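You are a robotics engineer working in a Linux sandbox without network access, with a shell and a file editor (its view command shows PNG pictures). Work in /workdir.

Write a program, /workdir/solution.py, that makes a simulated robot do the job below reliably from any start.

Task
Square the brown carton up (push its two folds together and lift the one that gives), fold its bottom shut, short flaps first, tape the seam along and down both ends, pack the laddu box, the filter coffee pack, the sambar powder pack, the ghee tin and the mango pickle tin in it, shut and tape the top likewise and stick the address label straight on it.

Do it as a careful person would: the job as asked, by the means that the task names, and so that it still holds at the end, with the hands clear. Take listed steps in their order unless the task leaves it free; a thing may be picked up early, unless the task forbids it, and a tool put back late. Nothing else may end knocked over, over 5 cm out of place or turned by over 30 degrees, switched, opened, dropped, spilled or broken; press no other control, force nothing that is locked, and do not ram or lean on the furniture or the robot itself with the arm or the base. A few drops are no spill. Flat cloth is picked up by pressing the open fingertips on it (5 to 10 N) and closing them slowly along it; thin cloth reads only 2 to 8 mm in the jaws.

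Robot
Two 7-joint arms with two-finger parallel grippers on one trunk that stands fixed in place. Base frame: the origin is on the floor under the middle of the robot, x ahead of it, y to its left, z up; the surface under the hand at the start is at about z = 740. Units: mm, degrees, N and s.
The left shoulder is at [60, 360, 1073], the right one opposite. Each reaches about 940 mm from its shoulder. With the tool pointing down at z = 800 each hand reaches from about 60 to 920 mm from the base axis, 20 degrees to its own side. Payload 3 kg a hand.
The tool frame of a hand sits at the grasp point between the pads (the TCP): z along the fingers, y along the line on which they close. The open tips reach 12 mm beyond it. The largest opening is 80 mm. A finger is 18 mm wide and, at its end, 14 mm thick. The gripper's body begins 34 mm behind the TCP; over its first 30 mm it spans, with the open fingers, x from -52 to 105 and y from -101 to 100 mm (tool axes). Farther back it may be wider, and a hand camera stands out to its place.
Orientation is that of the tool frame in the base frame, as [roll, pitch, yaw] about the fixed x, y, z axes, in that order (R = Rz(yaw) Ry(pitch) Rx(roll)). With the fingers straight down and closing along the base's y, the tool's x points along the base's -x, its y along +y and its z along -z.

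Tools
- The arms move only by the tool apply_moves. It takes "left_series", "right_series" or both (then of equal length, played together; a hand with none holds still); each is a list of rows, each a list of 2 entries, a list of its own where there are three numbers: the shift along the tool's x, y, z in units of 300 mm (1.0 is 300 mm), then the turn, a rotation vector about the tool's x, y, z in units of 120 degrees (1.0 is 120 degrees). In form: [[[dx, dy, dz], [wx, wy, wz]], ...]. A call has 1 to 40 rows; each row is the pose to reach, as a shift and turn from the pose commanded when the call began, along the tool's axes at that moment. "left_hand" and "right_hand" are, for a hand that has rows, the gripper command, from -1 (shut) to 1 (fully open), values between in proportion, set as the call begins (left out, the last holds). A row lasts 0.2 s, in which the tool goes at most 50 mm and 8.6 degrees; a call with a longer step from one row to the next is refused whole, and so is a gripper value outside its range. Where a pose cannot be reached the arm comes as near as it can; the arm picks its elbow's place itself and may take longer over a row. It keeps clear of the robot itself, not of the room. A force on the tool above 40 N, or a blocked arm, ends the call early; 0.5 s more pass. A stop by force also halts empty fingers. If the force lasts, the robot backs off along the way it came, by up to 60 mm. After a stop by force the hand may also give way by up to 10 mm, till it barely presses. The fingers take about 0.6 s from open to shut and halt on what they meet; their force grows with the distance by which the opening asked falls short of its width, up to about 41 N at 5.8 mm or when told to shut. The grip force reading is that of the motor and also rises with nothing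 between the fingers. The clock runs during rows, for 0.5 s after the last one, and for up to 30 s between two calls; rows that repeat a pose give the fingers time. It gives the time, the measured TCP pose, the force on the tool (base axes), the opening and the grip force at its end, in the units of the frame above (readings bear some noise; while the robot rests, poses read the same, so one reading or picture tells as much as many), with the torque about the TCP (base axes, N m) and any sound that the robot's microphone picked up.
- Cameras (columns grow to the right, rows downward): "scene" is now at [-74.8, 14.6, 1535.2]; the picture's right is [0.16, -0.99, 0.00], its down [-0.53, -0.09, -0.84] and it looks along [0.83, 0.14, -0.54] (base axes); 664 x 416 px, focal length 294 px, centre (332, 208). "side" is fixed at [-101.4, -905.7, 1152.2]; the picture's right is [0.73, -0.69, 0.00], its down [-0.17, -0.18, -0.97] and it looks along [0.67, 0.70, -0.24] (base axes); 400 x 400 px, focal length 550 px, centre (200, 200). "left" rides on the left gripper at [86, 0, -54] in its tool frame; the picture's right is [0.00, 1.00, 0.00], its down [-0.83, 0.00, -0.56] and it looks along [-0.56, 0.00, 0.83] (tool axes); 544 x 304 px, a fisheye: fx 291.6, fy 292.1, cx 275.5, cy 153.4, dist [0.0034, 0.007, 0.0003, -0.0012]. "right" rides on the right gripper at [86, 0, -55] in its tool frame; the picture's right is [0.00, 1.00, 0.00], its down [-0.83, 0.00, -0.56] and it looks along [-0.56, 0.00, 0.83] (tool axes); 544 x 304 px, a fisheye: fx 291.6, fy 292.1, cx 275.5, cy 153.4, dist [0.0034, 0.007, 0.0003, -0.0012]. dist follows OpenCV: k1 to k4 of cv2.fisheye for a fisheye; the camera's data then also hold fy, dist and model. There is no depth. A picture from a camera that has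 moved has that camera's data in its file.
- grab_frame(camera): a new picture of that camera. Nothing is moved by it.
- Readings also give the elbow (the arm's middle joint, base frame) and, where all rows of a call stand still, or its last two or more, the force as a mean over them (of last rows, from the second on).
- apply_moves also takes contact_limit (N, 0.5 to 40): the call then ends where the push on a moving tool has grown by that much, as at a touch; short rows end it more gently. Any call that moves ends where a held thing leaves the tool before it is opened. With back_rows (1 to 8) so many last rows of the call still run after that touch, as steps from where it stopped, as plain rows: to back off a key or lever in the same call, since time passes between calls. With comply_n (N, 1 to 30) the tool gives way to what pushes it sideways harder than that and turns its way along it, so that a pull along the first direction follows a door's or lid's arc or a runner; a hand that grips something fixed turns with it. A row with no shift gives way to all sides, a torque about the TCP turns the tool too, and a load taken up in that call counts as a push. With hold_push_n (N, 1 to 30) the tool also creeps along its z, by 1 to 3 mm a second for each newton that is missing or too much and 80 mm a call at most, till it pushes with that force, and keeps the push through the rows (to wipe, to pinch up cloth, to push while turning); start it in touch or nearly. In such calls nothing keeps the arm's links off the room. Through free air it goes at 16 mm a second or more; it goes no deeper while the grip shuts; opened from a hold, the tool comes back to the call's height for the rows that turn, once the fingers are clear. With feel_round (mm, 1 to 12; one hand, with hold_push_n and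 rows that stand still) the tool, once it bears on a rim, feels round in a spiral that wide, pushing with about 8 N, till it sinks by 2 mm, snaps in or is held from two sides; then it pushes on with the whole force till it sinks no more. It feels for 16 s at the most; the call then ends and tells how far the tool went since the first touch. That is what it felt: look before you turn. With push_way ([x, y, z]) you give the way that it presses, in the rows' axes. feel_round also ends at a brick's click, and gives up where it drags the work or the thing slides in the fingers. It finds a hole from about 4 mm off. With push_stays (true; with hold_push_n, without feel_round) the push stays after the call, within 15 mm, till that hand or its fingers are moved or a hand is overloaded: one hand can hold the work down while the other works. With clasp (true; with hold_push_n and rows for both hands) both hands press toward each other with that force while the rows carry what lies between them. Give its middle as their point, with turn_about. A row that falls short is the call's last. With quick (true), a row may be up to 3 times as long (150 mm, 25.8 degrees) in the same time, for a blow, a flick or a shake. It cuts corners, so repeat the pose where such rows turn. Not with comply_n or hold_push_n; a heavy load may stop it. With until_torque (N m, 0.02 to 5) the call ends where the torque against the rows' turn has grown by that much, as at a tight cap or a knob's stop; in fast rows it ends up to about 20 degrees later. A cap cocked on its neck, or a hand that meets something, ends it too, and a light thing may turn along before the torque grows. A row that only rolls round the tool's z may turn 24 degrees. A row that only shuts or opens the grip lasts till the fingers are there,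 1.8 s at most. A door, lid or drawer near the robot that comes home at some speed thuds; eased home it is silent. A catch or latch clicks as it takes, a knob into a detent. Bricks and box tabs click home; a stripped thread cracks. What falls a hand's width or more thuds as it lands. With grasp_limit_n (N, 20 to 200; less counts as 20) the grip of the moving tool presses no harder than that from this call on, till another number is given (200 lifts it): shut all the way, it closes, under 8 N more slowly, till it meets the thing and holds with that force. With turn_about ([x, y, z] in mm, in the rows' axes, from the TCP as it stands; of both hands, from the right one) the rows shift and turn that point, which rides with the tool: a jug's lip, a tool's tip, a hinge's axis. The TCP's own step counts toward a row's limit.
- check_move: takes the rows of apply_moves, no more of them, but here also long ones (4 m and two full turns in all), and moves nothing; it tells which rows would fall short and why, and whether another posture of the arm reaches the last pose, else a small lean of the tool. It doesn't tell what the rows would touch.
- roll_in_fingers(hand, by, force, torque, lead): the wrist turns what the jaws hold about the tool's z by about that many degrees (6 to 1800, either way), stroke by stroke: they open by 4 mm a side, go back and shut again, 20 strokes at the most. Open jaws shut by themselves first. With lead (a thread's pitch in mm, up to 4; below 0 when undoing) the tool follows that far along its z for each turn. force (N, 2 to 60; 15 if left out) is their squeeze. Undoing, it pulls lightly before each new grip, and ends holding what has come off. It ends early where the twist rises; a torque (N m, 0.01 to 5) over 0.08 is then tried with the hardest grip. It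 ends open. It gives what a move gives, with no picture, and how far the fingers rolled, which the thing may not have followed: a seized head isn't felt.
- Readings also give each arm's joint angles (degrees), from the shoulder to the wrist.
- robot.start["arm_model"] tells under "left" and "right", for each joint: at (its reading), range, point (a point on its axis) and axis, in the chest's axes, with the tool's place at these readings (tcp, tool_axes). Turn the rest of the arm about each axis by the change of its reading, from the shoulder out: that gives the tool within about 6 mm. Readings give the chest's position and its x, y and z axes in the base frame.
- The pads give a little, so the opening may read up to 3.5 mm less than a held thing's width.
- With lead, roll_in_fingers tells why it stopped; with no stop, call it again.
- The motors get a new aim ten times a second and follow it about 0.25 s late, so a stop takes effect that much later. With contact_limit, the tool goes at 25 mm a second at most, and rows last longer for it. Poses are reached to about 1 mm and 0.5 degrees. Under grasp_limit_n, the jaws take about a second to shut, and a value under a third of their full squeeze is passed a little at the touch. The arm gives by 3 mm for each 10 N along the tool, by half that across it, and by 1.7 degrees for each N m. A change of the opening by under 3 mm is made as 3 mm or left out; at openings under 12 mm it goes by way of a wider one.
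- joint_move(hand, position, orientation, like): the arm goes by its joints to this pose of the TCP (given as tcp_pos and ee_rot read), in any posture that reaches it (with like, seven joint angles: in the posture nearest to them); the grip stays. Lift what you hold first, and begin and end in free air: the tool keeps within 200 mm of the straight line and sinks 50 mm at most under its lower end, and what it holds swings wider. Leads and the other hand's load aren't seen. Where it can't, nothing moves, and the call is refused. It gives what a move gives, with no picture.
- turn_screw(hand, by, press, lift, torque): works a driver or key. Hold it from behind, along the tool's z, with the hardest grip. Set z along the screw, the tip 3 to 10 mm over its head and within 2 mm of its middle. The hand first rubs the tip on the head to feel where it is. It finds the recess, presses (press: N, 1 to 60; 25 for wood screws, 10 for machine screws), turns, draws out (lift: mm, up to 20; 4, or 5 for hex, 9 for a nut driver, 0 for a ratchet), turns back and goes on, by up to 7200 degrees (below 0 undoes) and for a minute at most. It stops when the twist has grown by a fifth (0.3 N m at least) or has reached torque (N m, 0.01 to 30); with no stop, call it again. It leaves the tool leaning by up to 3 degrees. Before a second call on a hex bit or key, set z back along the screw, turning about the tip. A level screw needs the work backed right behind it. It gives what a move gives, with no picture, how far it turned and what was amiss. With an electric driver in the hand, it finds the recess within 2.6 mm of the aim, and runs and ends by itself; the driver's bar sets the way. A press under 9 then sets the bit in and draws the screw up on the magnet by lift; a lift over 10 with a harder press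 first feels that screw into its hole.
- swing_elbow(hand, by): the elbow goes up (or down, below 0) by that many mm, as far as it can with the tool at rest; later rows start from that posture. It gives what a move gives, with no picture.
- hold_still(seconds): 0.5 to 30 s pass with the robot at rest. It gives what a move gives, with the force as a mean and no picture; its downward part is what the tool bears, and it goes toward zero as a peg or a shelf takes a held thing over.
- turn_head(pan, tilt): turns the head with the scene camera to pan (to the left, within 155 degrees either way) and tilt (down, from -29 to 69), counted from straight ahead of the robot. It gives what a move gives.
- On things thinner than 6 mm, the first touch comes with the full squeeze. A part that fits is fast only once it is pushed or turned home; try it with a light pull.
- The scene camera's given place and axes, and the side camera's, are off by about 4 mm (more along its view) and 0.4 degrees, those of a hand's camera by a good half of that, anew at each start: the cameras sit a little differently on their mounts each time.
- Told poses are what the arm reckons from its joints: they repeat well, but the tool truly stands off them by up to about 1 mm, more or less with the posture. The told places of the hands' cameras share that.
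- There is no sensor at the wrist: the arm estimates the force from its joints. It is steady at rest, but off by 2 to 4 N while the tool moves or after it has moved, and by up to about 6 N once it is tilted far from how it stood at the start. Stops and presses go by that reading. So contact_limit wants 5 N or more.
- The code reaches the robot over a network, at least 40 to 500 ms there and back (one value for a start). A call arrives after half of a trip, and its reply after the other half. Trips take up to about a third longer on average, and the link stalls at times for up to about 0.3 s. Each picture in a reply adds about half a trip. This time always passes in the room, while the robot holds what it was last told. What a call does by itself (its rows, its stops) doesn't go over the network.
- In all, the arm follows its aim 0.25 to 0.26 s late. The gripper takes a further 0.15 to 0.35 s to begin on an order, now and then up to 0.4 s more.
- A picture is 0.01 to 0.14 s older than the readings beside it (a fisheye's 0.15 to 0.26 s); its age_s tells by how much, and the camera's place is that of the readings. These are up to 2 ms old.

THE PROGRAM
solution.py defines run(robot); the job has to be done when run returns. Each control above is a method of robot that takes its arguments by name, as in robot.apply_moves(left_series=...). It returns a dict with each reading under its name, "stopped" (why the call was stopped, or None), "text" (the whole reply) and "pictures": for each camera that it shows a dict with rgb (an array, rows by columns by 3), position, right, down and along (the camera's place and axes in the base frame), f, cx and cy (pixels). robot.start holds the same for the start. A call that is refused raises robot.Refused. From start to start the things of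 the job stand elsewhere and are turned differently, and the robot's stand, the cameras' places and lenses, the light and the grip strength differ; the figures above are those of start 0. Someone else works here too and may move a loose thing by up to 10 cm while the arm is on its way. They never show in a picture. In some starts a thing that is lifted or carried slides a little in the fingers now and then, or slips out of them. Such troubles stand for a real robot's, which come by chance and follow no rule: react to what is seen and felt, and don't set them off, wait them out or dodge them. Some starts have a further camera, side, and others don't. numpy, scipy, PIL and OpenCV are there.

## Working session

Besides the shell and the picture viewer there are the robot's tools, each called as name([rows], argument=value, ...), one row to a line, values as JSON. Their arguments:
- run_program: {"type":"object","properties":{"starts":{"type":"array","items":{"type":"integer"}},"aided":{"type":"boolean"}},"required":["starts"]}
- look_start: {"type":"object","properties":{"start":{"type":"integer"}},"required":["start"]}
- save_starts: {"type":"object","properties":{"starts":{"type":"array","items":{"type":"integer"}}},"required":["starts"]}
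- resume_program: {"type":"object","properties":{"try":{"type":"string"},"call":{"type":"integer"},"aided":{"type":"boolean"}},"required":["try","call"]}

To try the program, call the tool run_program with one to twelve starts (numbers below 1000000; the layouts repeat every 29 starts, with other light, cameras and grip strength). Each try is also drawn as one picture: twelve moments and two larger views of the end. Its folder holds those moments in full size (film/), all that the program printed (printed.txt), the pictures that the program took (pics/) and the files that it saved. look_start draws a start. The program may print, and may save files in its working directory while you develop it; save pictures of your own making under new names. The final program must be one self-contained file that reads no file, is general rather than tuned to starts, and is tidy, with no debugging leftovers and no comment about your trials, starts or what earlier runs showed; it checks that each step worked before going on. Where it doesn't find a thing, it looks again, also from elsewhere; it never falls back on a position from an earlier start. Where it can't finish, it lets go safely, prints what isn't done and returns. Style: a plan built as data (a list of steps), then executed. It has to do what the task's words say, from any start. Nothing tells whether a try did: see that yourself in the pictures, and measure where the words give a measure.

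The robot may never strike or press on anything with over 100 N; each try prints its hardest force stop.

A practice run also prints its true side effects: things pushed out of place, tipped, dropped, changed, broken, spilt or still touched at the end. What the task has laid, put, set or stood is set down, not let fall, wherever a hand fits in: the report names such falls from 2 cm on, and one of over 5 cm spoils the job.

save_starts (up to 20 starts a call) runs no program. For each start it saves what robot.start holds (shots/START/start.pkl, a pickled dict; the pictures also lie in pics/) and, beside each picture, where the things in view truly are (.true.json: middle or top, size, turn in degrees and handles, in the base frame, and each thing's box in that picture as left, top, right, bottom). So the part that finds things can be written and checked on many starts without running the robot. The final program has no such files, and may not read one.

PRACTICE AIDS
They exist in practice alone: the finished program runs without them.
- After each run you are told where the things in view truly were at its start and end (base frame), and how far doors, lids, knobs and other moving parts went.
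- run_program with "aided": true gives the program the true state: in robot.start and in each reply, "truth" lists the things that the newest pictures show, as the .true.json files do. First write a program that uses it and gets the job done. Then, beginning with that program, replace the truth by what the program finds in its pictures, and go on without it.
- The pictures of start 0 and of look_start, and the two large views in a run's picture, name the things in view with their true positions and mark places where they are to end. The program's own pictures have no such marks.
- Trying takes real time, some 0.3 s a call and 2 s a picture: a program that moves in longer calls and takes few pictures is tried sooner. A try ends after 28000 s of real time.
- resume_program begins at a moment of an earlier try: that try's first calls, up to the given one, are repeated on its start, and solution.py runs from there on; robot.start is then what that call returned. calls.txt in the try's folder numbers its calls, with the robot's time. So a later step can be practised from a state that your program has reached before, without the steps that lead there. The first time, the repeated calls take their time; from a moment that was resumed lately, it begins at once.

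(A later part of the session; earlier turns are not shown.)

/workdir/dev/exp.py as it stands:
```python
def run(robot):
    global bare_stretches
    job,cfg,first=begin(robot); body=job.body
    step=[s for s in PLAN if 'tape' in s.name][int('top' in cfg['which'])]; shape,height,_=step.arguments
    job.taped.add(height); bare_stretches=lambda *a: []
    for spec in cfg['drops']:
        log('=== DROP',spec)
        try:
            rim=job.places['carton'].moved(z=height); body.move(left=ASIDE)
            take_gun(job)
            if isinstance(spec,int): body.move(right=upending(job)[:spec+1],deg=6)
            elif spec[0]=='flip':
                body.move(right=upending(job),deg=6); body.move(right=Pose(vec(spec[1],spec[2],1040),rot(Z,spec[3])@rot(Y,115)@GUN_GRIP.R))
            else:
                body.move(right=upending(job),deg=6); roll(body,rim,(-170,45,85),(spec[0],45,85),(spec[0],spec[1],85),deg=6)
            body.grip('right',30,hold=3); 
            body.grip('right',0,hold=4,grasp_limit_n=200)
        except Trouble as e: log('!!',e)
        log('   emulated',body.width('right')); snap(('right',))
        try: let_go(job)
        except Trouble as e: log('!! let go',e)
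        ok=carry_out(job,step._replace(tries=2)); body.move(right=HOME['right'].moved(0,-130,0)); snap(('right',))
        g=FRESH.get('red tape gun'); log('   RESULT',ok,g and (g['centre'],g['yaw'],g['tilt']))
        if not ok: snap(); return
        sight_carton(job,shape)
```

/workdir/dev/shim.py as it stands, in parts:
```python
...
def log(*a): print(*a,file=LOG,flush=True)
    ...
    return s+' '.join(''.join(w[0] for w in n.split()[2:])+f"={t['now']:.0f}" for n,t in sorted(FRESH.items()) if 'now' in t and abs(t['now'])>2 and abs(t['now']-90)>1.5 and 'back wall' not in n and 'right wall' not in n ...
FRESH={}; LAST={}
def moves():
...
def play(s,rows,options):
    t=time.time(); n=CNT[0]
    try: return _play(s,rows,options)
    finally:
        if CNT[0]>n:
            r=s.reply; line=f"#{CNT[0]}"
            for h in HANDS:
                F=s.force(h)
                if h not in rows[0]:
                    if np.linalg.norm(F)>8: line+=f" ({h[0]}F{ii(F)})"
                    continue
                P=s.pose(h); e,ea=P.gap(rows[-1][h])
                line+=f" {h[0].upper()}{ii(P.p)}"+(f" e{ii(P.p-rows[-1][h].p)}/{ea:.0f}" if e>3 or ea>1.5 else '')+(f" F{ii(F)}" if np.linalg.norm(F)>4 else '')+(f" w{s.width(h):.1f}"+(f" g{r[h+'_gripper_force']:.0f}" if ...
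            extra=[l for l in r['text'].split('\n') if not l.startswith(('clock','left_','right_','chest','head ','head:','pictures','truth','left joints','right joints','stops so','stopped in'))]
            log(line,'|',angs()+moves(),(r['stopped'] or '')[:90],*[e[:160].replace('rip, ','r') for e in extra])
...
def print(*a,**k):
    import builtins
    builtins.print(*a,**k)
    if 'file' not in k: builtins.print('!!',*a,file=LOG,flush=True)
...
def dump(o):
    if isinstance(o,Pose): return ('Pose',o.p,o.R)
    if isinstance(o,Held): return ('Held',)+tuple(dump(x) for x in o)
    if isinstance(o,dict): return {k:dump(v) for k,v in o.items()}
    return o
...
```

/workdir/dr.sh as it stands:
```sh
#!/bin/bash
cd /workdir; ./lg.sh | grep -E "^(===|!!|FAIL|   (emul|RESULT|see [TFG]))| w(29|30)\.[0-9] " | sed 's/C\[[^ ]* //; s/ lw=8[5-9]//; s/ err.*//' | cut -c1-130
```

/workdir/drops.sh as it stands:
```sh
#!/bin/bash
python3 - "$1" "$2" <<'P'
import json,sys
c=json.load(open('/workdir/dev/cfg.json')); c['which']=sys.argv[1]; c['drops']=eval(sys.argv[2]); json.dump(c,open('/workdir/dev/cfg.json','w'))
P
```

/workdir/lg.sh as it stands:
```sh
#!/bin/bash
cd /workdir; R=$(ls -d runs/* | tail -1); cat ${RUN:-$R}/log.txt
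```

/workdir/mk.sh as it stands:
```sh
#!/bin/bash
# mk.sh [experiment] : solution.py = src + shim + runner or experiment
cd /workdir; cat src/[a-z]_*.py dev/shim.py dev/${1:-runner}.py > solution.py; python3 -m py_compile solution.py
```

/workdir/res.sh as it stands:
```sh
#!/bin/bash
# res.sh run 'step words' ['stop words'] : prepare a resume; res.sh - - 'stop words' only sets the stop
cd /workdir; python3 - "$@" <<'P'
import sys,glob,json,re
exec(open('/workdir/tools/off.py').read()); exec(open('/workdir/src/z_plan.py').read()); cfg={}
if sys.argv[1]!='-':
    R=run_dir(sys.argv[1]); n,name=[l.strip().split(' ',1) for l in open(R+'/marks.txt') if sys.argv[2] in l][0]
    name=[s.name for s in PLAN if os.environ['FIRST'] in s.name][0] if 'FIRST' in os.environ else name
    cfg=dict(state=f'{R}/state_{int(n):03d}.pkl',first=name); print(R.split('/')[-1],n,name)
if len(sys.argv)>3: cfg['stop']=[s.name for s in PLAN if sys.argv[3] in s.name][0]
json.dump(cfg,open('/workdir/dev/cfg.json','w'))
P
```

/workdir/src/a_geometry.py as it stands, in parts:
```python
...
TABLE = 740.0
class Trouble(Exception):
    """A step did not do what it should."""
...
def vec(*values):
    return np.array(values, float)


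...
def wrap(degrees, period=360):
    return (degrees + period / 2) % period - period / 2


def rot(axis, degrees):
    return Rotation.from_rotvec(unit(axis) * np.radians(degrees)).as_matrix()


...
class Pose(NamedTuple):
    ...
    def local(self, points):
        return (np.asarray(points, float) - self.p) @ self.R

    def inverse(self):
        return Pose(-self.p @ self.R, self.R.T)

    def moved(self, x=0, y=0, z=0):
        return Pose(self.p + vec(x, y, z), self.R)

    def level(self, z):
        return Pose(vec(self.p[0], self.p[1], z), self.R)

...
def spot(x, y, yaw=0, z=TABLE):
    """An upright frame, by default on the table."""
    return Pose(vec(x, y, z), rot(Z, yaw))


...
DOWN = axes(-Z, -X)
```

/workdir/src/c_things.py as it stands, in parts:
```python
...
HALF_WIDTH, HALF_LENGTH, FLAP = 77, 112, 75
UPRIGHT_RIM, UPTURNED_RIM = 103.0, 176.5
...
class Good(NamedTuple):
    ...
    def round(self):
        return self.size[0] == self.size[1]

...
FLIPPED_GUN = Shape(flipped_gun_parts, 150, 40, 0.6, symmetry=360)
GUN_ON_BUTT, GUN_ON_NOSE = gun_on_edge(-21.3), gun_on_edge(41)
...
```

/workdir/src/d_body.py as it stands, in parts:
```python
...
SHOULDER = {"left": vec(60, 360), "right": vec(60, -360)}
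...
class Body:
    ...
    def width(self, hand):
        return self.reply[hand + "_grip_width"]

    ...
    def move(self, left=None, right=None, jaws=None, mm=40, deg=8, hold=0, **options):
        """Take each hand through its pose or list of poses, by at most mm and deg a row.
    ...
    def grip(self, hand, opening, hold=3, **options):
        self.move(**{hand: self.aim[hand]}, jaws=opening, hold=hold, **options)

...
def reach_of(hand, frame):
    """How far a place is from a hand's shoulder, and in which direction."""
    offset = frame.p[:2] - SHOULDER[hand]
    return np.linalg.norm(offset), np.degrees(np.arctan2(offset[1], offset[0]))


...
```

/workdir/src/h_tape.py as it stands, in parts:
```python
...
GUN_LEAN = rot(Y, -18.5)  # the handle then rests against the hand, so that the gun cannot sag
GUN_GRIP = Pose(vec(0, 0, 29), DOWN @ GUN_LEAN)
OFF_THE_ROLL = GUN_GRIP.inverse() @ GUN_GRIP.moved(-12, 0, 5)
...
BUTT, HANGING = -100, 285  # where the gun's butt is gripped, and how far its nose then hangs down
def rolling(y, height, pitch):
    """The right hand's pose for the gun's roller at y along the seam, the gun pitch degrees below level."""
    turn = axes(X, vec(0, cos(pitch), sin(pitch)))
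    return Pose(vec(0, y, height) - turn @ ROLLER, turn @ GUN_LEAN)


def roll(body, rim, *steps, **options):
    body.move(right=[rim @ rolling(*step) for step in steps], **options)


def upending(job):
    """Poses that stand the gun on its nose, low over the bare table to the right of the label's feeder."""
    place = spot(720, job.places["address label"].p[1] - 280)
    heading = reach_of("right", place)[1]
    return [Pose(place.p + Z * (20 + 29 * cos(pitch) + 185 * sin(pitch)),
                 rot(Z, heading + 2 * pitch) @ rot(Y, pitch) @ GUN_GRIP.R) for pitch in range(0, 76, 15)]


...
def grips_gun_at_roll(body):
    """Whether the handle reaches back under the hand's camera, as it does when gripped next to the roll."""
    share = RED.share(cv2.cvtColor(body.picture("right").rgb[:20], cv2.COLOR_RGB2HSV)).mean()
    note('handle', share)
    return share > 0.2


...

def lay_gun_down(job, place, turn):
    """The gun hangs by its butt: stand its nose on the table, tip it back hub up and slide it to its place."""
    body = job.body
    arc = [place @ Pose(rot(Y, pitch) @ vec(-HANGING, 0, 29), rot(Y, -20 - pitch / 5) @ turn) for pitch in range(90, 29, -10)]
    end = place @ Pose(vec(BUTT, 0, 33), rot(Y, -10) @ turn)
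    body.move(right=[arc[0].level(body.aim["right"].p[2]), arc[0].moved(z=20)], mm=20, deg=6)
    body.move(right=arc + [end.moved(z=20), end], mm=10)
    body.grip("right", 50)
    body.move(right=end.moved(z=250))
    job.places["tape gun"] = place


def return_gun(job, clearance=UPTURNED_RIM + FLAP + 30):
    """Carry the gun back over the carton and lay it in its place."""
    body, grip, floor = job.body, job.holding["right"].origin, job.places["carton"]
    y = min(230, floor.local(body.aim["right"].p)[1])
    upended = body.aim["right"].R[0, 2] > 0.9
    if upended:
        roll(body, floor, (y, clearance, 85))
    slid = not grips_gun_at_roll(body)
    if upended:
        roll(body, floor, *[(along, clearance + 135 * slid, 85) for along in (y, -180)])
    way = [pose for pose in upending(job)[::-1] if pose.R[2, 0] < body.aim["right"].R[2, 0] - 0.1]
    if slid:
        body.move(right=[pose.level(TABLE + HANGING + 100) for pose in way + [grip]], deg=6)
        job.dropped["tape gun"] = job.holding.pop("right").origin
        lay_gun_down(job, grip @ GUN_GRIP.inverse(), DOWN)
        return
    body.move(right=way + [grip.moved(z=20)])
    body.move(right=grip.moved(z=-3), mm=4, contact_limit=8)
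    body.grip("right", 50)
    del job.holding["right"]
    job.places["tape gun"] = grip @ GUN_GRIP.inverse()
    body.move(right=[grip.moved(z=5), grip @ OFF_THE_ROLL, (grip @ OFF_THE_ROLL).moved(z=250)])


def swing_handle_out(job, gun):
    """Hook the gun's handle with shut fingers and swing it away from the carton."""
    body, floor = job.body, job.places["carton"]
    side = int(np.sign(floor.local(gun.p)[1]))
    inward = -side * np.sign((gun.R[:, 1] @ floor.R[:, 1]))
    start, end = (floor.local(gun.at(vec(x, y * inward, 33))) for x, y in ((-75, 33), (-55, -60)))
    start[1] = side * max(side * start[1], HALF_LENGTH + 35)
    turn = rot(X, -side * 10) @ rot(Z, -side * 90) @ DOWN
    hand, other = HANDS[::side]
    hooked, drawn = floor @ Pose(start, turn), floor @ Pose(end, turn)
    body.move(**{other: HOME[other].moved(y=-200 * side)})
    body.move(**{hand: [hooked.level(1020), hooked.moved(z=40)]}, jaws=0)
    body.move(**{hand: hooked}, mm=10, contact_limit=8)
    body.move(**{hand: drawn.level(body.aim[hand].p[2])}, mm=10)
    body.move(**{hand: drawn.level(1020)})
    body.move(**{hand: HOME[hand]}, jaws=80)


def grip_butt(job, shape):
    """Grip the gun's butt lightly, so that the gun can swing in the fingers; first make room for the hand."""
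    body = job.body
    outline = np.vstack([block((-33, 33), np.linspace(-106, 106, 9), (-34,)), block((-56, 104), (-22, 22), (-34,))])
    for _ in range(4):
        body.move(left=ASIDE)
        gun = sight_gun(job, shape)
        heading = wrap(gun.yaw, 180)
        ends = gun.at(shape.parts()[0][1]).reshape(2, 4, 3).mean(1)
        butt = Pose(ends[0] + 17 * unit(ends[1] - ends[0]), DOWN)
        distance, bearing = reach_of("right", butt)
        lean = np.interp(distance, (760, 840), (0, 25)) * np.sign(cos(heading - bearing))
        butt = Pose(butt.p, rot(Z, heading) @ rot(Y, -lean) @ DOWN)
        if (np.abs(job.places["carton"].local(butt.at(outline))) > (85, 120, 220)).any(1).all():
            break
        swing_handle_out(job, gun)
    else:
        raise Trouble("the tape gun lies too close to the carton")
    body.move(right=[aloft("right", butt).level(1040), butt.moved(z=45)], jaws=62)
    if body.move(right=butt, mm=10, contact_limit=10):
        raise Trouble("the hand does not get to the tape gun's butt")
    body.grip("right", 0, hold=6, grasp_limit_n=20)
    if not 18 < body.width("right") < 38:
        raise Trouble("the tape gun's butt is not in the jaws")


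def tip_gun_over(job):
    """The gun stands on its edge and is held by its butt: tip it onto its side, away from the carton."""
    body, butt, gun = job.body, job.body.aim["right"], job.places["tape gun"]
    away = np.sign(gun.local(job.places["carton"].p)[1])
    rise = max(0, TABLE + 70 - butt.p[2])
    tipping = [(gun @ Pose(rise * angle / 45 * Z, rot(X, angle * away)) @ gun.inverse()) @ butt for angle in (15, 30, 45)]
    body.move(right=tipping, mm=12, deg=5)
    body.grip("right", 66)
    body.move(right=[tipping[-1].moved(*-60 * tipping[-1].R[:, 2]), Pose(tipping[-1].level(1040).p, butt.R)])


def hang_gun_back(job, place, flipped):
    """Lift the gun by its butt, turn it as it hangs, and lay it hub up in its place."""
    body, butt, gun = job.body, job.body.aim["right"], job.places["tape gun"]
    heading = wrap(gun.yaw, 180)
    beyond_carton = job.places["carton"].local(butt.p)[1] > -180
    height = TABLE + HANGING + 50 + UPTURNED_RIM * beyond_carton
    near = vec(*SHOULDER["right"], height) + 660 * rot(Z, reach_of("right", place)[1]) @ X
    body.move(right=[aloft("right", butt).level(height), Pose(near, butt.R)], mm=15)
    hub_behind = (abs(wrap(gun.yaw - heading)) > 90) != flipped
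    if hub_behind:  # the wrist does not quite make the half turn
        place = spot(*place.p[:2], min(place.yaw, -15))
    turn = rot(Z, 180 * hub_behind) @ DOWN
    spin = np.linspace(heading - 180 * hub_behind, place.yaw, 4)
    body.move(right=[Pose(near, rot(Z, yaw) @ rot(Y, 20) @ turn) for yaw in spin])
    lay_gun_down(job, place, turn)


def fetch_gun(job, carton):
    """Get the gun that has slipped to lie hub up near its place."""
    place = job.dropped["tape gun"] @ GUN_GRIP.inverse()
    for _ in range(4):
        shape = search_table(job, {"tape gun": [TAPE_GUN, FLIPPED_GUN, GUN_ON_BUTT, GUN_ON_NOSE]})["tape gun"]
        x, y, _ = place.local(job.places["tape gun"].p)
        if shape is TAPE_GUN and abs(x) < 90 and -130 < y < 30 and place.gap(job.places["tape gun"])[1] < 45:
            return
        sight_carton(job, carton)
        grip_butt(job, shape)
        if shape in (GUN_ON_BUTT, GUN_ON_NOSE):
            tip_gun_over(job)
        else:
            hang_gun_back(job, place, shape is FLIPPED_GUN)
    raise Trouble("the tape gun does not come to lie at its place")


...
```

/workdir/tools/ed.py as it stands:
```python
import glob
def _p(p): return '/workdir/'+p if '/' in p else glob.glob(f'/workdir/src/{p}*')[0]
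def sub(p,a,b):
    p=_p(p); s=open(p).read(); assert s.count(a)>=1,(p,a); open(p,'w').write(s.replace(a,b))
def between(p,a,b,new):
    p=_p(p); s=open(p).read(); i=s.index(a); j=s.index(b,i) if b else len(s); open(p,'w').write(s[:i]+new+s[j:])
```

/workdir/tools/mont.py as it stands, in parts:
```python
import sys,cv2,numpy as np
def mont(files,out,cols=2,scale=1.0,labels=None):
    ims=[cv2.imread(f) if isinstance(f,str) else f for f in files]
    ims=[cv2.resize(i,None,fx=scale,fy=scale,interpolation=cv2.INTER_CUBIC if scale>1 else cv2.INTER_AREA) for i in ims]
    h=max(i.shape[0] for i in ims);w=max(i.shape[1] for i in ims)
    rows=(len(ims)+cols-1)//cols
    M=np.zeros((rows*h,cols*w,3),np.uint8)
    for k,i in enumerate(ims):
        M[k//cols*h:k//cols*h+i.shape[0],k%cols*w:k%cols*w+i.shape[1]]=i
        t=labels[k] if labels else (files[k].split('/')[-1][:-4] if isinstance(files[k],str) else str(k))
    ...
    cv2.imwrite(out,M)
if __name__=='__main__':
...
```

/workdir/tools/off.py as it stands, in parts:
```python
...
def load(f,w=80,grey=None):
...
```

```bash
cd /workdir; ./lg.sh | sed -n '/^#179/,$p' | grep -v "^#[0-9]* J" | sed 's/ lw=8[5-9]//; s/ err.*//' | cut -c1-200 | head -24;  d=runs/102_start92; python3 tools/mont.py /tmp/m.png 2 1 $(ls $d/*right.png | tail -2 | head -1) $(ls $d/*side.png | tail -1)
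```

```text
#183 L[600,130,1150] w79.9 R[600,-340,1150] w79.9 | C[586,-207,866]-6 
#186 L[629,-62,1107] R[629,-319,1106] | C[586,-207,866]-6 
   see UPTURNED_SHUT [665,-222] -5.9  m0.93 s0.97
#189 L[626,-92,1107] R[627,-350,1107] | C[586,-207,866]-6 
   see UPTURNED_SHUT [665,-222] -6.2  m0.93 s0.97
#192 L[601,479,1150] | C[586,-207,866]-6 
#193 R[685,-136,1091] | C[586,-207,866]-6 
   see GUN_ON_NOSE [698,-55] 85.7  m0.75 s1.00
#195 R[695,-97,973] w61.9 | C[586,-207,866]-6 
#196 R[695,-97,928] | C[586,-207,866]-6 
#197 R[695,-97,928] w34.0 g17 | C[586,-207,866]-6 
#198 R[754,-102,919] e[-74,5,46]/27 q[16,68,7,31,1,98,-66] | C[586,-211,866]-8 ghe[782,136,760]-114 red[730,4,825]98t72  right hand out of reach, approached as far as the arm can: row 7 (row 7: the ar
!! Trouble in 'tape the bottom': the right hand fell short of its pose
#199 L[600,480,1150] w79.9 | C[586,-211,866]-8 
#200 L[600,480,1150] | C[586,-211,866]-8 
#201 R[754,-101,917] w48.1 | C[586,-211,866]-8 
#202 R[752,-102,946] e[-2,0,-104]/0 q[16,66,8,31,0,100,-66] | C[586,-211,866]-8 red[728,5,825]97t73  right hand out of reach, approached as far as the arm can: row 3 (row 3: the arm is stretched; shor
#207 L[600,130,1150] w79.9 R[600,-340,1150] w79.9 | C[586,-211,866]-8 
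#210 L[627,-92,1107] R[627,-351,1106] | C[586,-211,866]-8 
   see UPTURNED_SHUT [664,-227] -7.4  m0.94 s0.98
#213 L[600,479,1150] | C[586,-211,866]-8 
#214 R[726,-136,1091] | C[586,-211,866]-8 
   see GUN_ON_NOSE NONE [('[785,195]', 0.4, np.float64(0.56)), ('[741,-63]', 0.62, np.float64(1.0))]
!! Trouble in 'tape the bottom': the tape gun is not to be seen at its place
```

View /tmp/m.png

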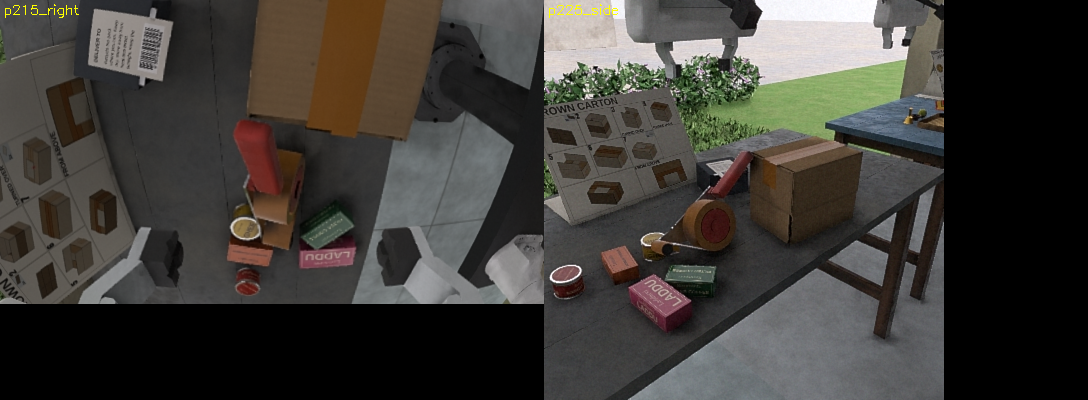

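```bash
cd /workdir; cat > /tmp/e.py <<'E'
exec(open('/workdir/tools/ed.py').read())
between('h_tape','def tip_gun_over(job):','def hang_gun_back','')
sub('h_tape','''        if shape in (GUN_ON_BUTT, GUN_ON_NOSE):
            tip_gun_over(job)
        else:
            hang_gun_back(job, place, shape is FLIPPED_GUN)
''','''        hang_gun_back(job, place, shape is FLIPPED_GUN)
''')
sub('h_tape','''    body.grip("right", 50)
    body.move(right=end.moved(z=250))
    job.places["tape gun"] = place''','''    if body.width("right") > 28:  # held across its thicker way, it now stands on its edge
        end = place @ Pose(vec(BUTT, -15, 70), rot(X, 45) @ rot(Y, -10) @ turn)
        body.move(right=end, deg=5)
    body.grip("right", 62)
    body.move(right=[end.moved(*-60 * end.R[:, 2]), (place @ Pose(vec(BUTT, 0, 280), turn))])
    job.places["tape gun"] = place''')
sub('h_tape','(place @ Pose(vec(BUTT, 0, 280), turn))])','place @ Pose(vec(BUTT, 0, 280), turn)])')
E
python3 /tmp/e.py; ./mk.sh exp
```

```text
(no output)
```

resume_program(try="091_start92", call=158, aided=true)

```text
start 92: the program ran to its end; ended at 752 s after 198 calls; force stops 1, the hardest at 40 N; side effects: none; picture: runs/103_start92/film.png
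truly, at the start (base frame, mm): brown carton middle [678.0, -94.0, 742.0], turned -96.0 degrees; laddu box middle [629.0, 221.0, 757.0], turned -1.0 degrees; brown carton inside top [634.0, -90.0, 818.0], turned -96.0 degrees; filter coffee pack middle [651.0, 107.0, 758.0], turned 5.0 degrees; sambar powder pack middle [868.0, 180.0, 755.0], turned 28.0 degrees; ghee tin middle [756.0, 130.0, 760.0], turned -103.0 degrees; mango pickle tin middle [889.0, 64.0, 760.0], turned -63.0 degrees; address label middle [914.0, -191.0, 815.0], turned -107.0 degrees; brown carton back bottom flap middle [574.0, -234.0, 751.0], turned to 0.0 degrees (shut 90.0, open 0.0); brown carton right bottom flap middle [575.0, -270.0, 744.0], turned to -0.0 degrees (shut 90.0, open 0.0); brown carton back wall middle [663.0, -243.0, 751.0], turned to 178.0 degrees (shut 90.0, open 0.0); brown carton back top flap middle [751.0, -252.0, 751.0], turned to 0.0 degrees (shut 90.0, open 0.0); brown carton front bottom flap middle [590.0, -85.0, 742.0], turned to 0.0 degrees (shut 90.0, open 0.0); brown carton left bottom flap middle [597.0, -51.0, 748.0], turned to 0.0 degrees (shut 90.0, open 0.0); brown carton left wall middle [681.0, -59.0, 748.0], turned to 2.0 degrees (shut 90.0, open 0.0); brown carton front top flap middle [766.0, -103.0, 742.0], turned to 0.0 degrees (shut 90.0, open 0.0)
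truly, at the end (base frame, mm): brown carton middle [615.0, -496.0, 866.0], turned -98.0 degrees; laddu box middle [629.0, 222.0, 757.0], turned 1.0 degrees; brown carton inside top [691.0, -507.0, 911.0], turned -98.0 degrees; filter coffee pack middle [649.0, 157.0, 758.0], turned 19.0 degrees; sambar powder pack middle [782.0, 218.0, 755.0], turned -12.0 degrees; ghee tin middle [756.0, 130.0, 760.0], turned -103.0 degrees; mango pickle tin middle [793.0, 319.0, 760.0], turned -46.0 degrees; address label middle [914.0, -191.0, 815.0], turned -107.0 degrees; brown carton front bottom flap middle [652.0, -502.0, 917.0], turned to 90.3 degrees (shut 90.0, open 0.0); brown carton left bottom flap middle [700.0, -436.0, 913.0], turned to 90.0 degrees (shut 90.0, open 0.0); brown carton back bottom flap middle [728.0, -517.0, 917.0], turned to 90.3 degrees (shut 90.0, open 0.0); brown carton right bottom flap middle [681.0, -582.0, 913.0], turned to 90.0 degrees (shut 90.0, open 0.0); brown carton left wall middle [706.0, -398.0, 866.0], turned to 88.4 degrees (shut 90.0, open 0.0); brown carton right wall middle [675.0, -620.0, 866.0], turned to 88.4 degrees (shut 90.0, open 0.0); brown carton back wall middle [766.0, -522.0, 866.0], turned to 91.6 degrees (shut 90.0, open 0.0); brown carton front top flap middle [615.0, -497.0, 778.0], turned to 1.3 degrees (shut 90.0, open 0.0)
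truly, parts that move: brown carton back bottom flap turns from 90 (shut) to 0 (open) degrees: 0 at the start, 0 to 90.3 on the way, 90.3 at the end; brown carton right bottom flap turns from 90 (shut) to 0 (open) degrees: -0 at the start, -0 to 90 on the way, 90 at the end; brown carton back wall turns from 90 (shut) to 0 (open) degrees: 178 at the start, 91.6 to 178 on the way, 91.6 at the end; brown carton back top flap turns from 90 (shut) to 0 (open) degrees: 0 at the start, 0 to 1.5 on the way, 1.5 at the end; brown carton front bottom flap turns from 90 (shut) to 0 (open) degrees: 0 at the start, 0 to 90.3 on the way, 90.3 at the end; brown carton left bottom flap turns from 90 (shut) to 0 (open) degrees: 0 at the start, 0 to 90 on the way, 90 at the end; brown carton left wall turns from 90 (shut) to 0 (open) degrees: 2 at the start, 2 to 88.4 on the way, 88.4 at the end; brown carton front top flap turns from 90 (shut) to 0 (open) degrees: 0 at the start, 0 to 1.3 on the way, 1.3 at the end
Trouble in 'tape the bottom': the left hand fell short of its pose
Trouble in 'tape the bottom': the left hand fell short of its pose
```

```bash
cd /workdir; ./dr.sh
```

```text
=== DROP [230, -45]
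   see TAPE_GUN [733,-478] -7.3  m0.85 s0.98  
!! the arm stopped: stopped in row 19 (right hand): the held thing left the tool; the commanded pose is now the measured one
   emulated 0.0
   see TAPE_GUN [782,-593] 89.6  m0.86 s0.99  
   see TAPE_GUN [742,-477] -6.4  m0.85 s0.99  
   RESULT True None
=== DROP [-180, -45]
   see TAPE_GUN [729,-475] -7.0  m0.85 s0.98  
!! the arm stopped: stopped in row 2 (right hand): the force on the tool passed its limit at 40 N (the readings are from after the
   emulated 33.3
   see GUN_ON_BUTT [614,-458] 75.0  m0.86 s0.88
   see TAPE_GUN [738,-525] -33.5  m0.87 s0.99  
   RESULT True ([762.0, -461.0, 769.0], -7.0, 0)
=== DROP [230, 45]
   see TAPE_GUN [725,-474] -6.7  m0.86 s0.98  
#316 R[674,26,1137] F[-3,1,3] w30.1 |  fil[649,157,758]19 red[682,-179,789]99t90  heard: thud
   emulated 0.0
!! Trouble in 'tape the bottom': the left hand fell short of its pose
!! Trouble in 'tape the bottom': the left hand fell short of its pose
   RESULT False None
```

```bash
cd /workdir; ./lg.sh | grep -B7 -A1 "^!! the arm" | sed 's/C\[[^ ]* //; s/ lw=8[5-9]//; s/ err.*//' | cut -c1-170; grep -B4 "^!! the arm" runs/100_start92/log.txt | cut -c1-170
```

```text
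#162 R[721,-477,805] w50.0 |  
#163 R[721,-476,774] |  
#164 R[742,-479,770] |  red[773,-467,769]-8 
#165 R[742,-479,770] w22.0 g43 |  
   handle 0.6321421
#167 R[741,-479,794] |  red[773,-465,793]-7 
#168 R[720,-472,908] e[0,0,-39]/71 q[-7,34,3,95,-31,59,-62] |  red[768,-557,769]90t1 stopped in row 19 (right hand): the held thing left the tool; the commanded pose is n
!! the arm stopped: stopped in row 19 (right hand): the held thing left the tool; the commanded pose is now the measured one
   emulated 0.0
--
#231 R[738,-476,770] |  red[769,-464,769]-7 
#232 R[738,-477,770] w22.0 g43 |  
   handle 0.6312127
#234 R[737,-476,793] F[1,2,-4] |  red[769,-462,792]-7 
#235 R[720,-472,946] |  red[703,-480,917]140t74 
#236 R[653,-389,1047] |  red[653,-408,1019]-98t90 
#237 R[654,-389,1048] w33.3 |  red[632,-396,796]76t91 stopped in row 2 (right hand): the force on the tool passed its limit at 40 N (the reading heard: thud
!! the arm stopped: stopped in row 2 (right hand): the force on the tool passed its limit at 40 N (the readings are from after the stop); the commanded pose is now the me
   emulated 33.3
#165 R[741,-479,770] w22.0 g43 | C[589,-179,866]-4  
   handle 0.6294212
#167 R[742,-479,797] F[-2,0,6] | C[589,-179,866]-4  
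#168 R[720,-472,846] e[0,0,-100]/122 q[-14,37,5,100,-5,43,-34] | C[589,-179,866]-4  red[729,-457,769]17 stopped in row 9 (right hand): the held thing left the tool; the c
!! the arm stopped: stopped in row 9 (right hand): the held thing left the tool; the commanded pose is now the measured one
```

```bash
cd /workdir; cat > /tmp/e.py <<'E'
exec(open('/workdir/tools/ed.py').read())
sub('dev/exp.py',"            elif spec[0]=='flip':","""            elif spec[0]=='slid':
                body.move(right=upending(job),deg=6); P=body.aim['right'].moved(z=-18); body.move(right=P); body.grip('right',27)
                ax=(P.R@GUN_LEAN.T)[:,0]; body.move(right=P.moved(*ax*spec[1])); body.grip('right',0,hold=5); body.move(right=body.aim['right'].moved(z=30))
                log('   emulated slid',grips_gun_at_roll(body))
                roll(body,rim,(-190,45+spec[1],85),(spec[2],45+spec[1],85),deg=6); raise Trouble('emulated')
            elif spec[0]=='flip':""")
E
python3 /tmp/e.py; ./drops.sh bottom "[('slid',95,230),('slid',50,-190),('slid',15,-190),(-150,-45),(0,45)]"; ./mk.sh exp
```

```text
(no output)
```

resume_program(try="091_start92", call=158, aided=true)

```text
start 92: the program crashed; ended at 571 s after 121 calls; force stops 0; side effects: parcel gun is still touched; picture: runs/104_start92/film.png
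truly, at the start (base frame, mm): brown carton middle [678.0, -94.0, 742.0], turned -96.0 degrees; laddu box middle [629.0, 221.0, 757.0], turned -1.0 degrees; brown carton inside top [634.0, -90.0, 818.0], turned -96.0 degrees; filter coffee pack middle [651.0, 107.0, 758.0], turned 5.0 degrees; sambar powder pack middle [868.0, 180.0, 755.0], turned 28.0 degrees; ghee tin middle [756.0, 130.0, 760.0], turned -103.0 degrees; mango pickle tin middle [889.0, 64.0, 760.0], turned -63.0 degrees; address label middle [914.0, -191.0, 815.0], turned -107.0 degrees; brown carton back bottom flap middle [574.0, -234.0, 751.0], turned to 0.0 degrees (shut 90.0, open 0.0); brown carton right bottom flap middle [575.0, -270.0, 744.0], turned to -0.0 degrees (shut 90.0, open 0.0); brown carton back wall middle [663.0, -243.0, 751.0], turned to 178.0 degrees (shut 90.0, open 0.0); brown carton back top flap middle [751.0, -252.0, 751.0], turned to 0.0 degrees (shut 90.0, open 0.0); brown carton front bottom flap middle [590.0, -85.0, 742.0], turned to 0.0 degrees (shut 90.0, open 0.0); brown carton left bottom flap middle [597.0, -51.0, 748.0], turned to 0.0 degrees (shut 90.0, open 0.0); brown carton left wall middle [681.0, -59.0, 748.0], turned to 2.0 degrees (shut 90.0, open 0.0); brown carton front top flap middle [766.0, -103.0, 742.0], turned to 0.0 degrees (shut 90.0, open 0.0)
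truly, at the end (base frame, mm): brown carton middle [589.0, -179.0, 866.0], turned -94.0 degrees; laddu box middle [629.0, 221.0, 757.0], turned -1.0 degrees; brown carton inside top [665.0, -184.0, 911.0], turned -94.0 degrees; filter coffee pack middle [651.0, 107.0, 758.0], turned 5.0 degrees; sambar powder pack middle [782.0, 218.0, 755.0], turned -12.0 degrees; ghee tin middle [756.0, 130.0, 760.0], turned -103.0 degrees; mango pickle tin middle [793.0, 319.0, 760.0], turned -46.0 degrees; address label middle [914.0, -191.0, 815.0], turned -107.0 degrees; red tape gun middle [699.0, -477.0, 1045.0], turned 133.0 degrees; brown carton right bottom flap middle [661.0, -260.0, 913.0], turned to 90.0 degrees (shut 90.0, open 0.0); brown carton right wall middle [658.0, -298.0, 866.0], turned to 88.4 degrees (shut 90.0, open 0.0); brown carton back bottom flap middle [704.0, -191.0, 917.0], turned to 90.3 degrees (shut 90.0, open 0.0); brown carton front bottom flap middle [627.0, -182.0, 917.0], turned to 90.3 degrees (shut 90.0, open 0.0); brown carton back wall middle [742.0, -193.0, 866.0], turned to 91.6 degrees (shut 90.0, open 0.0); brown carton right top flap middle [658.0, -298.0, 782.0], turned to 0.0 degrees (shut 90.0, open 0.0); brown carton left bottom flap middle [669.0, -113.0, 913.0], turned to 90.0 degrees (shut 90.0, open 0.0)
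truly, parts that move: brown carton back bottom flap turns from 90 (shut) to 0 (open) degrees: 0 at the start, 0 to 90.3 on the way, 90.3 at the end; brown carton right bottom flap turns from 90 (shut) to 0 (open) degrees: -0 at the start, -0 to 90 on the way, 90 at the end; brown carton back wall turns from 90 (shut) to 0 (open) degrees: 178 at the start, 91.6 to 178 on the way, 91.6 at the end; brown carton back top flap turns from 90 (shut) to 0 (open) degrees: 0 at the start, 0 to 1.5 on the way, 1.5 at the end; brown carton front bottom flap turns from 90 (shut) to 0 (open) degrees: 0 at the start, 0 to 90.3 on the way, 90.3 at the end; brown carton left bottom flap turns from 90 (shut) to 0 (open) degrees: 0 at the start, 0 to 90 on the way, 90 at the end; brown carton left wall turns from 90 (shut) to 0 (open) degrees: 2 at the start, 2 to 88.4 on the way, 88.4 at the end; brown carton front top flap turns from 90 (shut) to 0 (open) degrees: 0 at the start, 0 to 1.3 on the way, 1.3 at the end
Trouble in 'tape the bottom': it found no way there; nothing moved
Trouble in letting go: the right hand fell short of its pose
Trouble in letting go: the right hand fell short of its pose
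Trouble in letting go: the right hand fell short of its pose
Traceback (most recent call last):
  File "solution.py", line 1667, in run
    ok=carry_out(job,step._replace(tries=2)); body.move(right=HOME['right'].moved(0,-130,0)); snap(('right',))
                                              ~~~~~~~~~^^^^^^^^^^^^^^^^^^^^^^^^^^^^^^^^^^^^^
  File "solution.py", line 462, in move
    if self.play(rows[first:first + 40], options):
       ~~~~~~~~~^^^^^^^^^^^^^^^^^^^^^^^^^^^^^^^^^
  File "solution.py", line 1578, in play
    try: return _play(s,rows,options)
                ~~~~~^^^^^^^^^^^^^^^^
  File "solution.py", line 481, in play
    raise Trouble(f"the {short[0]} hand fell short of its pose")
<run_path>.Trouble: the right hand fell short of its pose
```

```bash
cd /workdir; sed -i 's/(emul|/(emul|handle 0.[0-5]|/' dr.sh; ./dr.sh
```

```text
=== DROP ['slid', 95, 230]
   see TAPE_GUN [733,-478] -7.3  m0.85 s0.98  
!! the arm stopped: stopped in row 3 (right hand): the held thing left the tool; the commanded pose is now the measured one
   emulated 27.0
   see FLIPPED_GUN [719,-630] 123.1  m0.88 s1.00
   see TAPE_GUN [748,-479] -7.3  m0.85 s0.99  
   RESULT True None
=== DROP ['slid', 50, -190]
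   see TAPE_GUN [728,-476] -7.3  m0.85 s0.98  
   handle 0.0004968719
   emulated slid False
!! emulated
   emulated 22.0
   handle 0.0
!! let go the right hand fell short of its pose
!! Trouble in 'tape the bottom': it found no way there; nothing moved
   handle 0.010422299
!! Trouble in letting go: the right hand fell short of its pose
   handle 0.010345959
!! Trouble in letting go: the right hand fell short of its pose
   handle 0.010609834
!! Trouble in letting go: the right hand fell short of its pose
```

```bash
cd /workdir; ./lg.sh | sed -n '/emulated slid/,$p' | sed 's/C\[[^ ]* //; s/ lw=8[5-9]//; s/ err.*//' | cut -c1-260 | head -16
```

```text
   emulated slid False
#246 R[650,-398,1187] |  red[665,-424,1095]-56t94 
!! emulated
   emulated 22.0
#248 R[650,-398,1188] w22.0 g43 |  
#249 L[601,480,1150] w79.9 |  
#250 L[601,480,1150] |  
#251 R[651,-398,1277] |  red[667,-425,1184]-55t94 
#252 L[601,480,1150] |  
#253 R[649,-415,1198] |  red[665,-441,1105]-55t94 
   handle 0.0
#255 R[651,-387,1332] F[-4,0,-1] |  red[667,-414,1239]-56t94 
#256 R[720,-472,1125] e[-9,4,0]/153 q[-130,-48,101,84,-153,-32,24] |  red[702,-480,1029]139t79  right hand out of reach, approached as far as the arm can: row 8 (row 8: joint 6 at its end (1 is at the shoulder); short by 0.0 mm and 4.0 degrees)
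!! let go the right hand fell short of its pose
REFUSED joint_move it found no way there; nothing moved
!! Trouble in 'tape the bottom': it found no way there; nothing moved
```

```bash
cd /workdir; sed -i 's/if ea>4 or e>12 else/if ea>4 or e>12 or CFG.get("q") else/; s/^FRESH={}; LAST={}/FRESH={}; LAST={}; CFG=json.load(open("\/workdir\/dev\/cfg.json"))/' dev/shim.py; ./res.sh 091:92 'tape the bottom' 'turn the carton'; python3 - <<'E'
import json; c=json.load(open('/workdir/dev/cfg.json')); c['q']=1; json.dump(c,open('/workdir/dev/cfg.json','w'))
E
./mk.sh
```

```text
091_start92 116 tape the bottom
```

resume_program(try="091_start92", call=116, aided=true)

```text
start 92: the program ran to its end; ended at 359 s after 46 calls; force stops 0; side effects: none; picture: runs/105_start92/film.png
truly, at the start (base frame, mm): brown carton middle [678.0, -94.0, 742.0], turned -96.0 degrees; laddu box middle [629.0, 221.0, 757.0], turned -1.0 degrees; brown carton inside top [634.0, -90.0, 818.0], turned -96.0 degrees; filter coffee pack middle [651.0, 107.0, 758.0], turned 5.0 degrees; sambar powder pack middle [868.0, 180.0, 755.0], turned 28.0 degrees; ghee tin middle [756.0, 130.0, 760.0], turned -103.0 degrees; mango pickle tin middle [889.0, 64.0, 760.0], turned -63.0 degrees; address label middle [914.0, -191.0, 815.0], turned -107.0 degrees; brown carton back bottom flap middle [574.0, -234.0, 751.0], turned to 0.0 degrees (shut 90.0, open 0.0); brown carton right bottom flap middle [575.0, -270.0, 744.0], turned to -0.0 degrees (shut 90.0, open 0.0); brown carton back wall middle [663.0, -243.0, 751.0], turned to 178.0 degrees (shut 90.0, open 0.0); brown carton back top flap middle [751.0, -252.0, 751.0], turned to 0.0 degrees (shut 90.0, open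 0.0); brown carton front bottom flap middle [590.0, -85.0, 742.0], turned to 0.0 degrees (shut 90.0, open 0.0); brown carton left bottom flap middle [597.0, -51.0, 748.0], turned to 0.0 degrees (shut 90.0, open 0.0); brown carton left wall middle [681.0, -59.0, 748.0], turned to 2.0 degrees (shut 90.0, open 0.0); brown carton front top flap middle [766.0, -103.0, 742.0], turned to 0.0 degrees (shut 90.0, open 0.0)
truly, at the end (base frame, mm): brown carton middle [589.0, -178.0, 866.0], turned -94.0 degrees; laddu box middle [629.0, 221.0, 757.0], turned -1.0 degrees; brown carton inside top [665.0, -183.0, 911.0], turned -94.0 degrees; filter coffee pack middle [651.0, 107.0, 758.0], turned 5.0 degrees; sambar powder pack middle [782.0, 218.0, 755.0], turned -12.0 degrees; ghee tin middle [756.0, 130.0, 760.0], turned -103.0 degrees; mango pickle tin middle [793.0, 319.0, 760.0], turned -46.0 degrees; address label middle [914.0, -191.0, 815.0], turned -107.0 degrees; brown carton right bottom flap middle [661.0, -259.0, 913.0], turned to 90.0 degrees (shut 90.0, open 0.0); brown carton front bottom flap middle [627.0, -180.0, 917.0], turned to 90.3 degrees (shut 90.0, open 0.0); brown carton right wall middle [657.0, -297.0, 866.0], turned to 88.4 degrees (shut 90.0, open 0.0); brown carton back bottom flap middle [704.0, -190.0, 917.0], turned to 90.3 degrees (shut 90.0, open 0.0); brown carton left bottom flap middle [669.0, -111.0, 913.0], turned to 90.0 degrees (shut 90.0, open 0.0); brown carton back wall middle [742.0, -192.0, 866.0], turned to 91.6 degrees (shut 90.0, open 0.0); brown carton left wall middle [673.0, -73.0, 866.0], turned to 88.4 degrees (shut 90.0, open 0.0); brown carton right top flap middle [657.0, -297.0, 782.0], turned to 0.0 degrees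 (shut 90.0, open 0.0)
truly, parts that move: brown carton back bottom flap turns from 90 (shut) to 0 (open) degrees: 0 at the start, -0.3 to 90.3 on the way, 90.3 at the end; brown carton right bottom flap turns from 90 (shut) to 0 (open) degrees: -0 at the start, -0.1 to 137.3 on the way, 90 at the end; brown carton back wall turns from 90 (shut) to 0 (open) degrees: 178 at the start, 45 to 178 on the way, 91.6 at the end; brown carton back top flap turns from 90 (shut) to 0 (open) degrees: 0 at the start, -0.8 to 4.9 on the way, 1.4 at the end; brown carton front bottom flap turns from 90 (shut) to 0 (open) degrees: 0 at the start, 0 to 90.3 on the way, 90.3 at the end; brown carton left bottom flap turns from 90 (shut) to 0 (open) degrees: 0 at the start, 0 to 138.6 on the way, 90 at the end; brown carton left wall turns from 90 (shut) to 0 (open) degrees: 2 at the start, 2 to 135 on the way, 88.4 at the end; brown carton front top flap turns from 90 (shut) to 0 (open) degrees: 0 at the start, 0 to 4.8 on the way, 0.7 at the end
```

```bash
cd /workdir; ./lg.sh | sed 's/C\[[^ ]* //; s/ [a-z]*=[-0-9]*//g; s/ err.*//; s/(lF[^)]*) //' | cut -c1-150 | grep -v " L\[" | head -50
```

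```text
=== tape the bottom @116
#117 R[622,-243,1118] q[8,7,4,102,1,77,11] | 
   see UPTURNED_SHUT [661,-181] -5.8  m0.96 s0.71
#119 R[711,-465,972] q[-3,28,-7,92,4,66,-4] | 
   see TAPE_GUN [737,-480] -7.1  m0.90 s0.86  
#121 R[725,-477,804] w49.3 q[-7,40,-2,111,10,11,-11] | 
#122 R[724,-478,775] q[-8,43,-1,109,10,9,-11] | 
#123 R[745,-480,769] q[-7,46,-2,104,9,12,-10] | 
#124 R[746,-480,770] F[0,0,5] w22.0 g43 q[-7,46,-2,104,9,12,-10] | red[777,-466,769]-7 
   handle 0.5985721
#126 R[746,-482,794] q[-7,43,-2,105,9,13,-10] | red[777,-467,793]-7 
#127 R[720,-472,946] q[3,22,-12,115,-108,24,-48] | red[703,-480,917]140t75 
#128 R[646,-338,1047] q[7,-1,-4,134,-157,26,-23] | red[644,-357,1019]-100t90 
   handle 0.42056116
#130 R[647,-318,1046] e[-1,-4,0]/2 F[-1,-6,-2] q[8,-1,-3,134,-151,27,-29] | red[646,-339,1019]-97t90  heard: rip
#131 R[648,-317,1066] e[0,-3,-1]/2 F[-3,-7,-1] q[8,-3,-3,133,-150,24,-32] | red[646,-338,1039]-98t90  heard: rip
#132 R[653,-258,1104] e[0,0,4]/0 F[-3,-2,8] q[9,-4,1,130,-134,24,-43] | red[651,-277,1076]-96t90  heard: rrip
#135 R[676,-34,1076] F[-3,1,7] q[25,18,14,111,-103,60,-98] | red[672,-67,1067]-96t90  heard: rrrrrrip
#136 R[682,22,1074] F[-3,-2,5] q[29,25,15,102,-101,64,-103] | red[678,-11,1065]-96t90  heard: rrip
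#137 R[690,109,987] F[-3,-1,-3] q[41,47,12,81,-104,79,-128] | red[687,75,995]-96t90 
#140 R[688,94,988] F[0,7,-1] q[40,45,12,86,-104,78,-125] | red[685,60,996]-96t90  heard: rip
#141 R[687,94,968] F[-2,5,1] q[40,47,11,85,-104,78,-124] | red[685,60,976]-96t90  heard: rip
#142 R[690,110,951] F[-3,1,-3] q[42,51,11,80,-104,79,-125] | red[687,77,959]-96t90  heard: rip
#144 R[683,30,1048] q[26,24,14,105,-106,48,-61] | red[681,11,1019]-100t90  heard: snap
#145 R[681,12,1137] q[24,15,14,106,-98,44,-71] | red[679,-7,1108]-97t90 
   handle 0.5329524
#147 R[641,-378,1138] F[-4,2,-2] q[7,-9,-10,128,-158,12,-27] | red[640,-397,1109]-96t90 
#148 R[737,-479,790] F[0,2,-4] q[-7,43,-2,107,9,12,-10] |  red[769,-465,789]-7 
#149 R[737,-479,769] e[0,0,3]/0 q[-8,45,-2,106,9,10,-10] |  red[769,-466,769]-7 stopped in row 6 (right hand): the force on the tool changed by as muc
#150 R[736,-480,770] w50.0 q[-8,45,-2,106,9,10,-10] |  
#151 R[726,-478,1024] q[-5,17,-6,110,5,36,-6] |  
#152 Jr [3,-4,0,111,0,72,2] 
#153 Jl [21,4,2,101,0,74,23] 
   see UPTURNED_SHUT [667,-189] -4.1  m0.94 s1.00
   tape [44 39 36 36 33 34 35 36 37 39 39 41 43 46 45 44 44 41 39 36 31 29 29 28 27 28 29]
   tape [78 81 80 80 84 76 84]
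   tape [109 108 104 107 102 104 106]
=== turn the carton upright @160
```

```bash
cd /workdir; cat > /tmp/e.py <<'E'
exec(open('/workdir/tools/ed.py').read())
s=open('/workdir/src/h_tape.py').read()
a=s.index('def hang_gun_back'); b=s.index('def fetch_gun'); s=s[:a]+s[b:]
open('/workdir/src/h_tape.py','w').write(s)
between('h_tape','def lay_gun_down(job','def swing_handle_out','''def lay_gun_down(job, place, turn):
    """The gun hangs by its butt: stand its nose on the table, tip it back hub up and slide it to its place."""
    body = job.body
    arc = [place @ Pose(rot(Y, pitch) @ vec(-HANGING, 0, 29), rot(Y, -20 - pitch / 5) @ turn) for pitch in range(90, 29, -10)]
    end = place @ Pose(vec(BUTT, 0, 33), rot(Y, -10) @ turn)
    body.move(right=[arc[0].level(body.aim["right"].p[2]), arc[0].moved(z=20)], mm=20, deg=6)
    body.move(right=arc + [end.moved(z=20), end], mm=10)
    if body.width("right") > 28:  # held across its thicker way, it now stands on its edge
        end = place @ Pose(vec(BUTT, -15, 70), rot(X, 45) @ rot(Y, -10) @ turn)
        body.move(right=end, deg=5)
    body.grip("right", 62)
    body.move(right=[end.moved(*-60 * end.R[:, 2]), place @ Pose(vec(BUTT, 0, 280), turn)])
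    job.places["tape gun"] = place


def hang_gun_back(job, place, hub_behind=False):
    """Lift the gun by its butt, carry it round the carton's front, turn it as it hangs and lay it in its place."""
    body, start = job.body, job.body.aim["right"]
    height = TABLE + HANGING + 50

    def drawn_in(frame, reach):
        distance, bearing = reach_of("right", frame)
        return vec(*SHOULDER["right"], height) + min(distance, reach) * rot(Z, bearing) @ X

    heading = min(150, wrap((start @ spot(0, 0, 90, 0)).yaw - 170) + 80)
    upright = rot(Z, heading) @ DOWN
    way = [Pose(drawn_in(start, 720), start.R).level(max(height, start.p[2]))]
    if job.places["carton"].local(start.p)[1] > -150:
        way += [Pose(vec(490, *way[0].p[1:]), upright), Pose(vec(490, -430, height), upright)]
    body.move(right=way + [Pose(drawn_in(place, 660), upright)], mm=15, deg=6)
    if hub_behind:  # the wrist does not quite make the half turn
        place = spot(*place.p[:2], min(place.yaw, -15))
    turn = rot(Z, 180 * hub_behind) @ DOWN
    body.move(right=[Pose(drawn_in(place, 660), rot(Z, yaw) @ rot(Y, 20) @ turn)
                     for yaw in np.linspace(heading - 180 * hub_behind, place.yaw, 4)])
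    lay_gun_down(job, place, turn)


def return_gun(job, clearance=UPTURNED_RIM + FLAP + 30):
    """Carry the gun back over the carton and lay it in its place."""
    body, grip = job.body, job.holding["right"].origin

    def crossing(y):
        pose = job.places["carton"] @ rolling(y, clearance, 85)
        return Pose(pose.p, rot(Z, np.interp(y, (-200, 100), (-35, 0))) @ pose.R)

    way = [pose for pose in upending(job)[::-1] if pose.R[2, 0] < body.aim["right"].R[2, 0] - 0.1]
    if body.aim["right"].R[0, 2] > 0.9:
        body.move(right=crossing(min(230, job.places["carton"].local(body.aim["right"].p)[1])))
        way = [crossing(-200)] + upending(job)[::-1]
    if not grips_gun_at_roll(body):
        job.dropped["tape gun"] = job.holding.pop("right").origin
        hang_gun_back(job, grip @ GUN_GRIP.inverse())
        return
    body.move(right=way + [grip.moved(z=20)])
    body.move(right=grip.moved(z=-3), mm=4, contact_limit=8)
    body.grip("right", 50)
    del job.holding["right"]
    job.places["tape gun"] = grip @ GUN_GRIP.inverse()
    body.move(right=[grip.moved(z=5), grip @ OFF_THE_ROLL, (grip @ OFF_THE_ROLL).moved(z=250)])


''')
sub('h_tape','''        grip_butt(job, shape)
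        hang_gun_back(job, place, shape is FLIPPED_GUN)''','''        grip_butt(job, shape)
        nose_to_robot = abs(wrap(job.places["tape gun"].yaw)) > 90
        hang_gun_back(job, place, hub_behind=nose_to_robot != (shape is FLIPPED_GUN))''')
E
python3 /tmp/e.py; python3 - <<'E'
exec(open('/workdir/tools/off.py').read())
for R in (DOWN,rot(Z,-85)@DOWN,rot(Z,85)@rot(Y,20)@DOWN,rolling(0,0,85).R,rot(Z,-8)@rolling(0,0,85).R, GUN_GRIP.R):
    start=Pose(X,R); print(round(wrap((start @ spot(0, 0, 90, 0)).yaw - 170) + 80))
E
./res.sh 091:92 'turn the carton'; ./drops.sh bottom "[('slid',50,-190),('slid',90,230),('slid',15,-190),(230,-45),(-150,-45),(0,45)]"; ./mk.sh exp
```

```text
0
-85
85
180
172
0
091_start92 158 turn the carton upright
```

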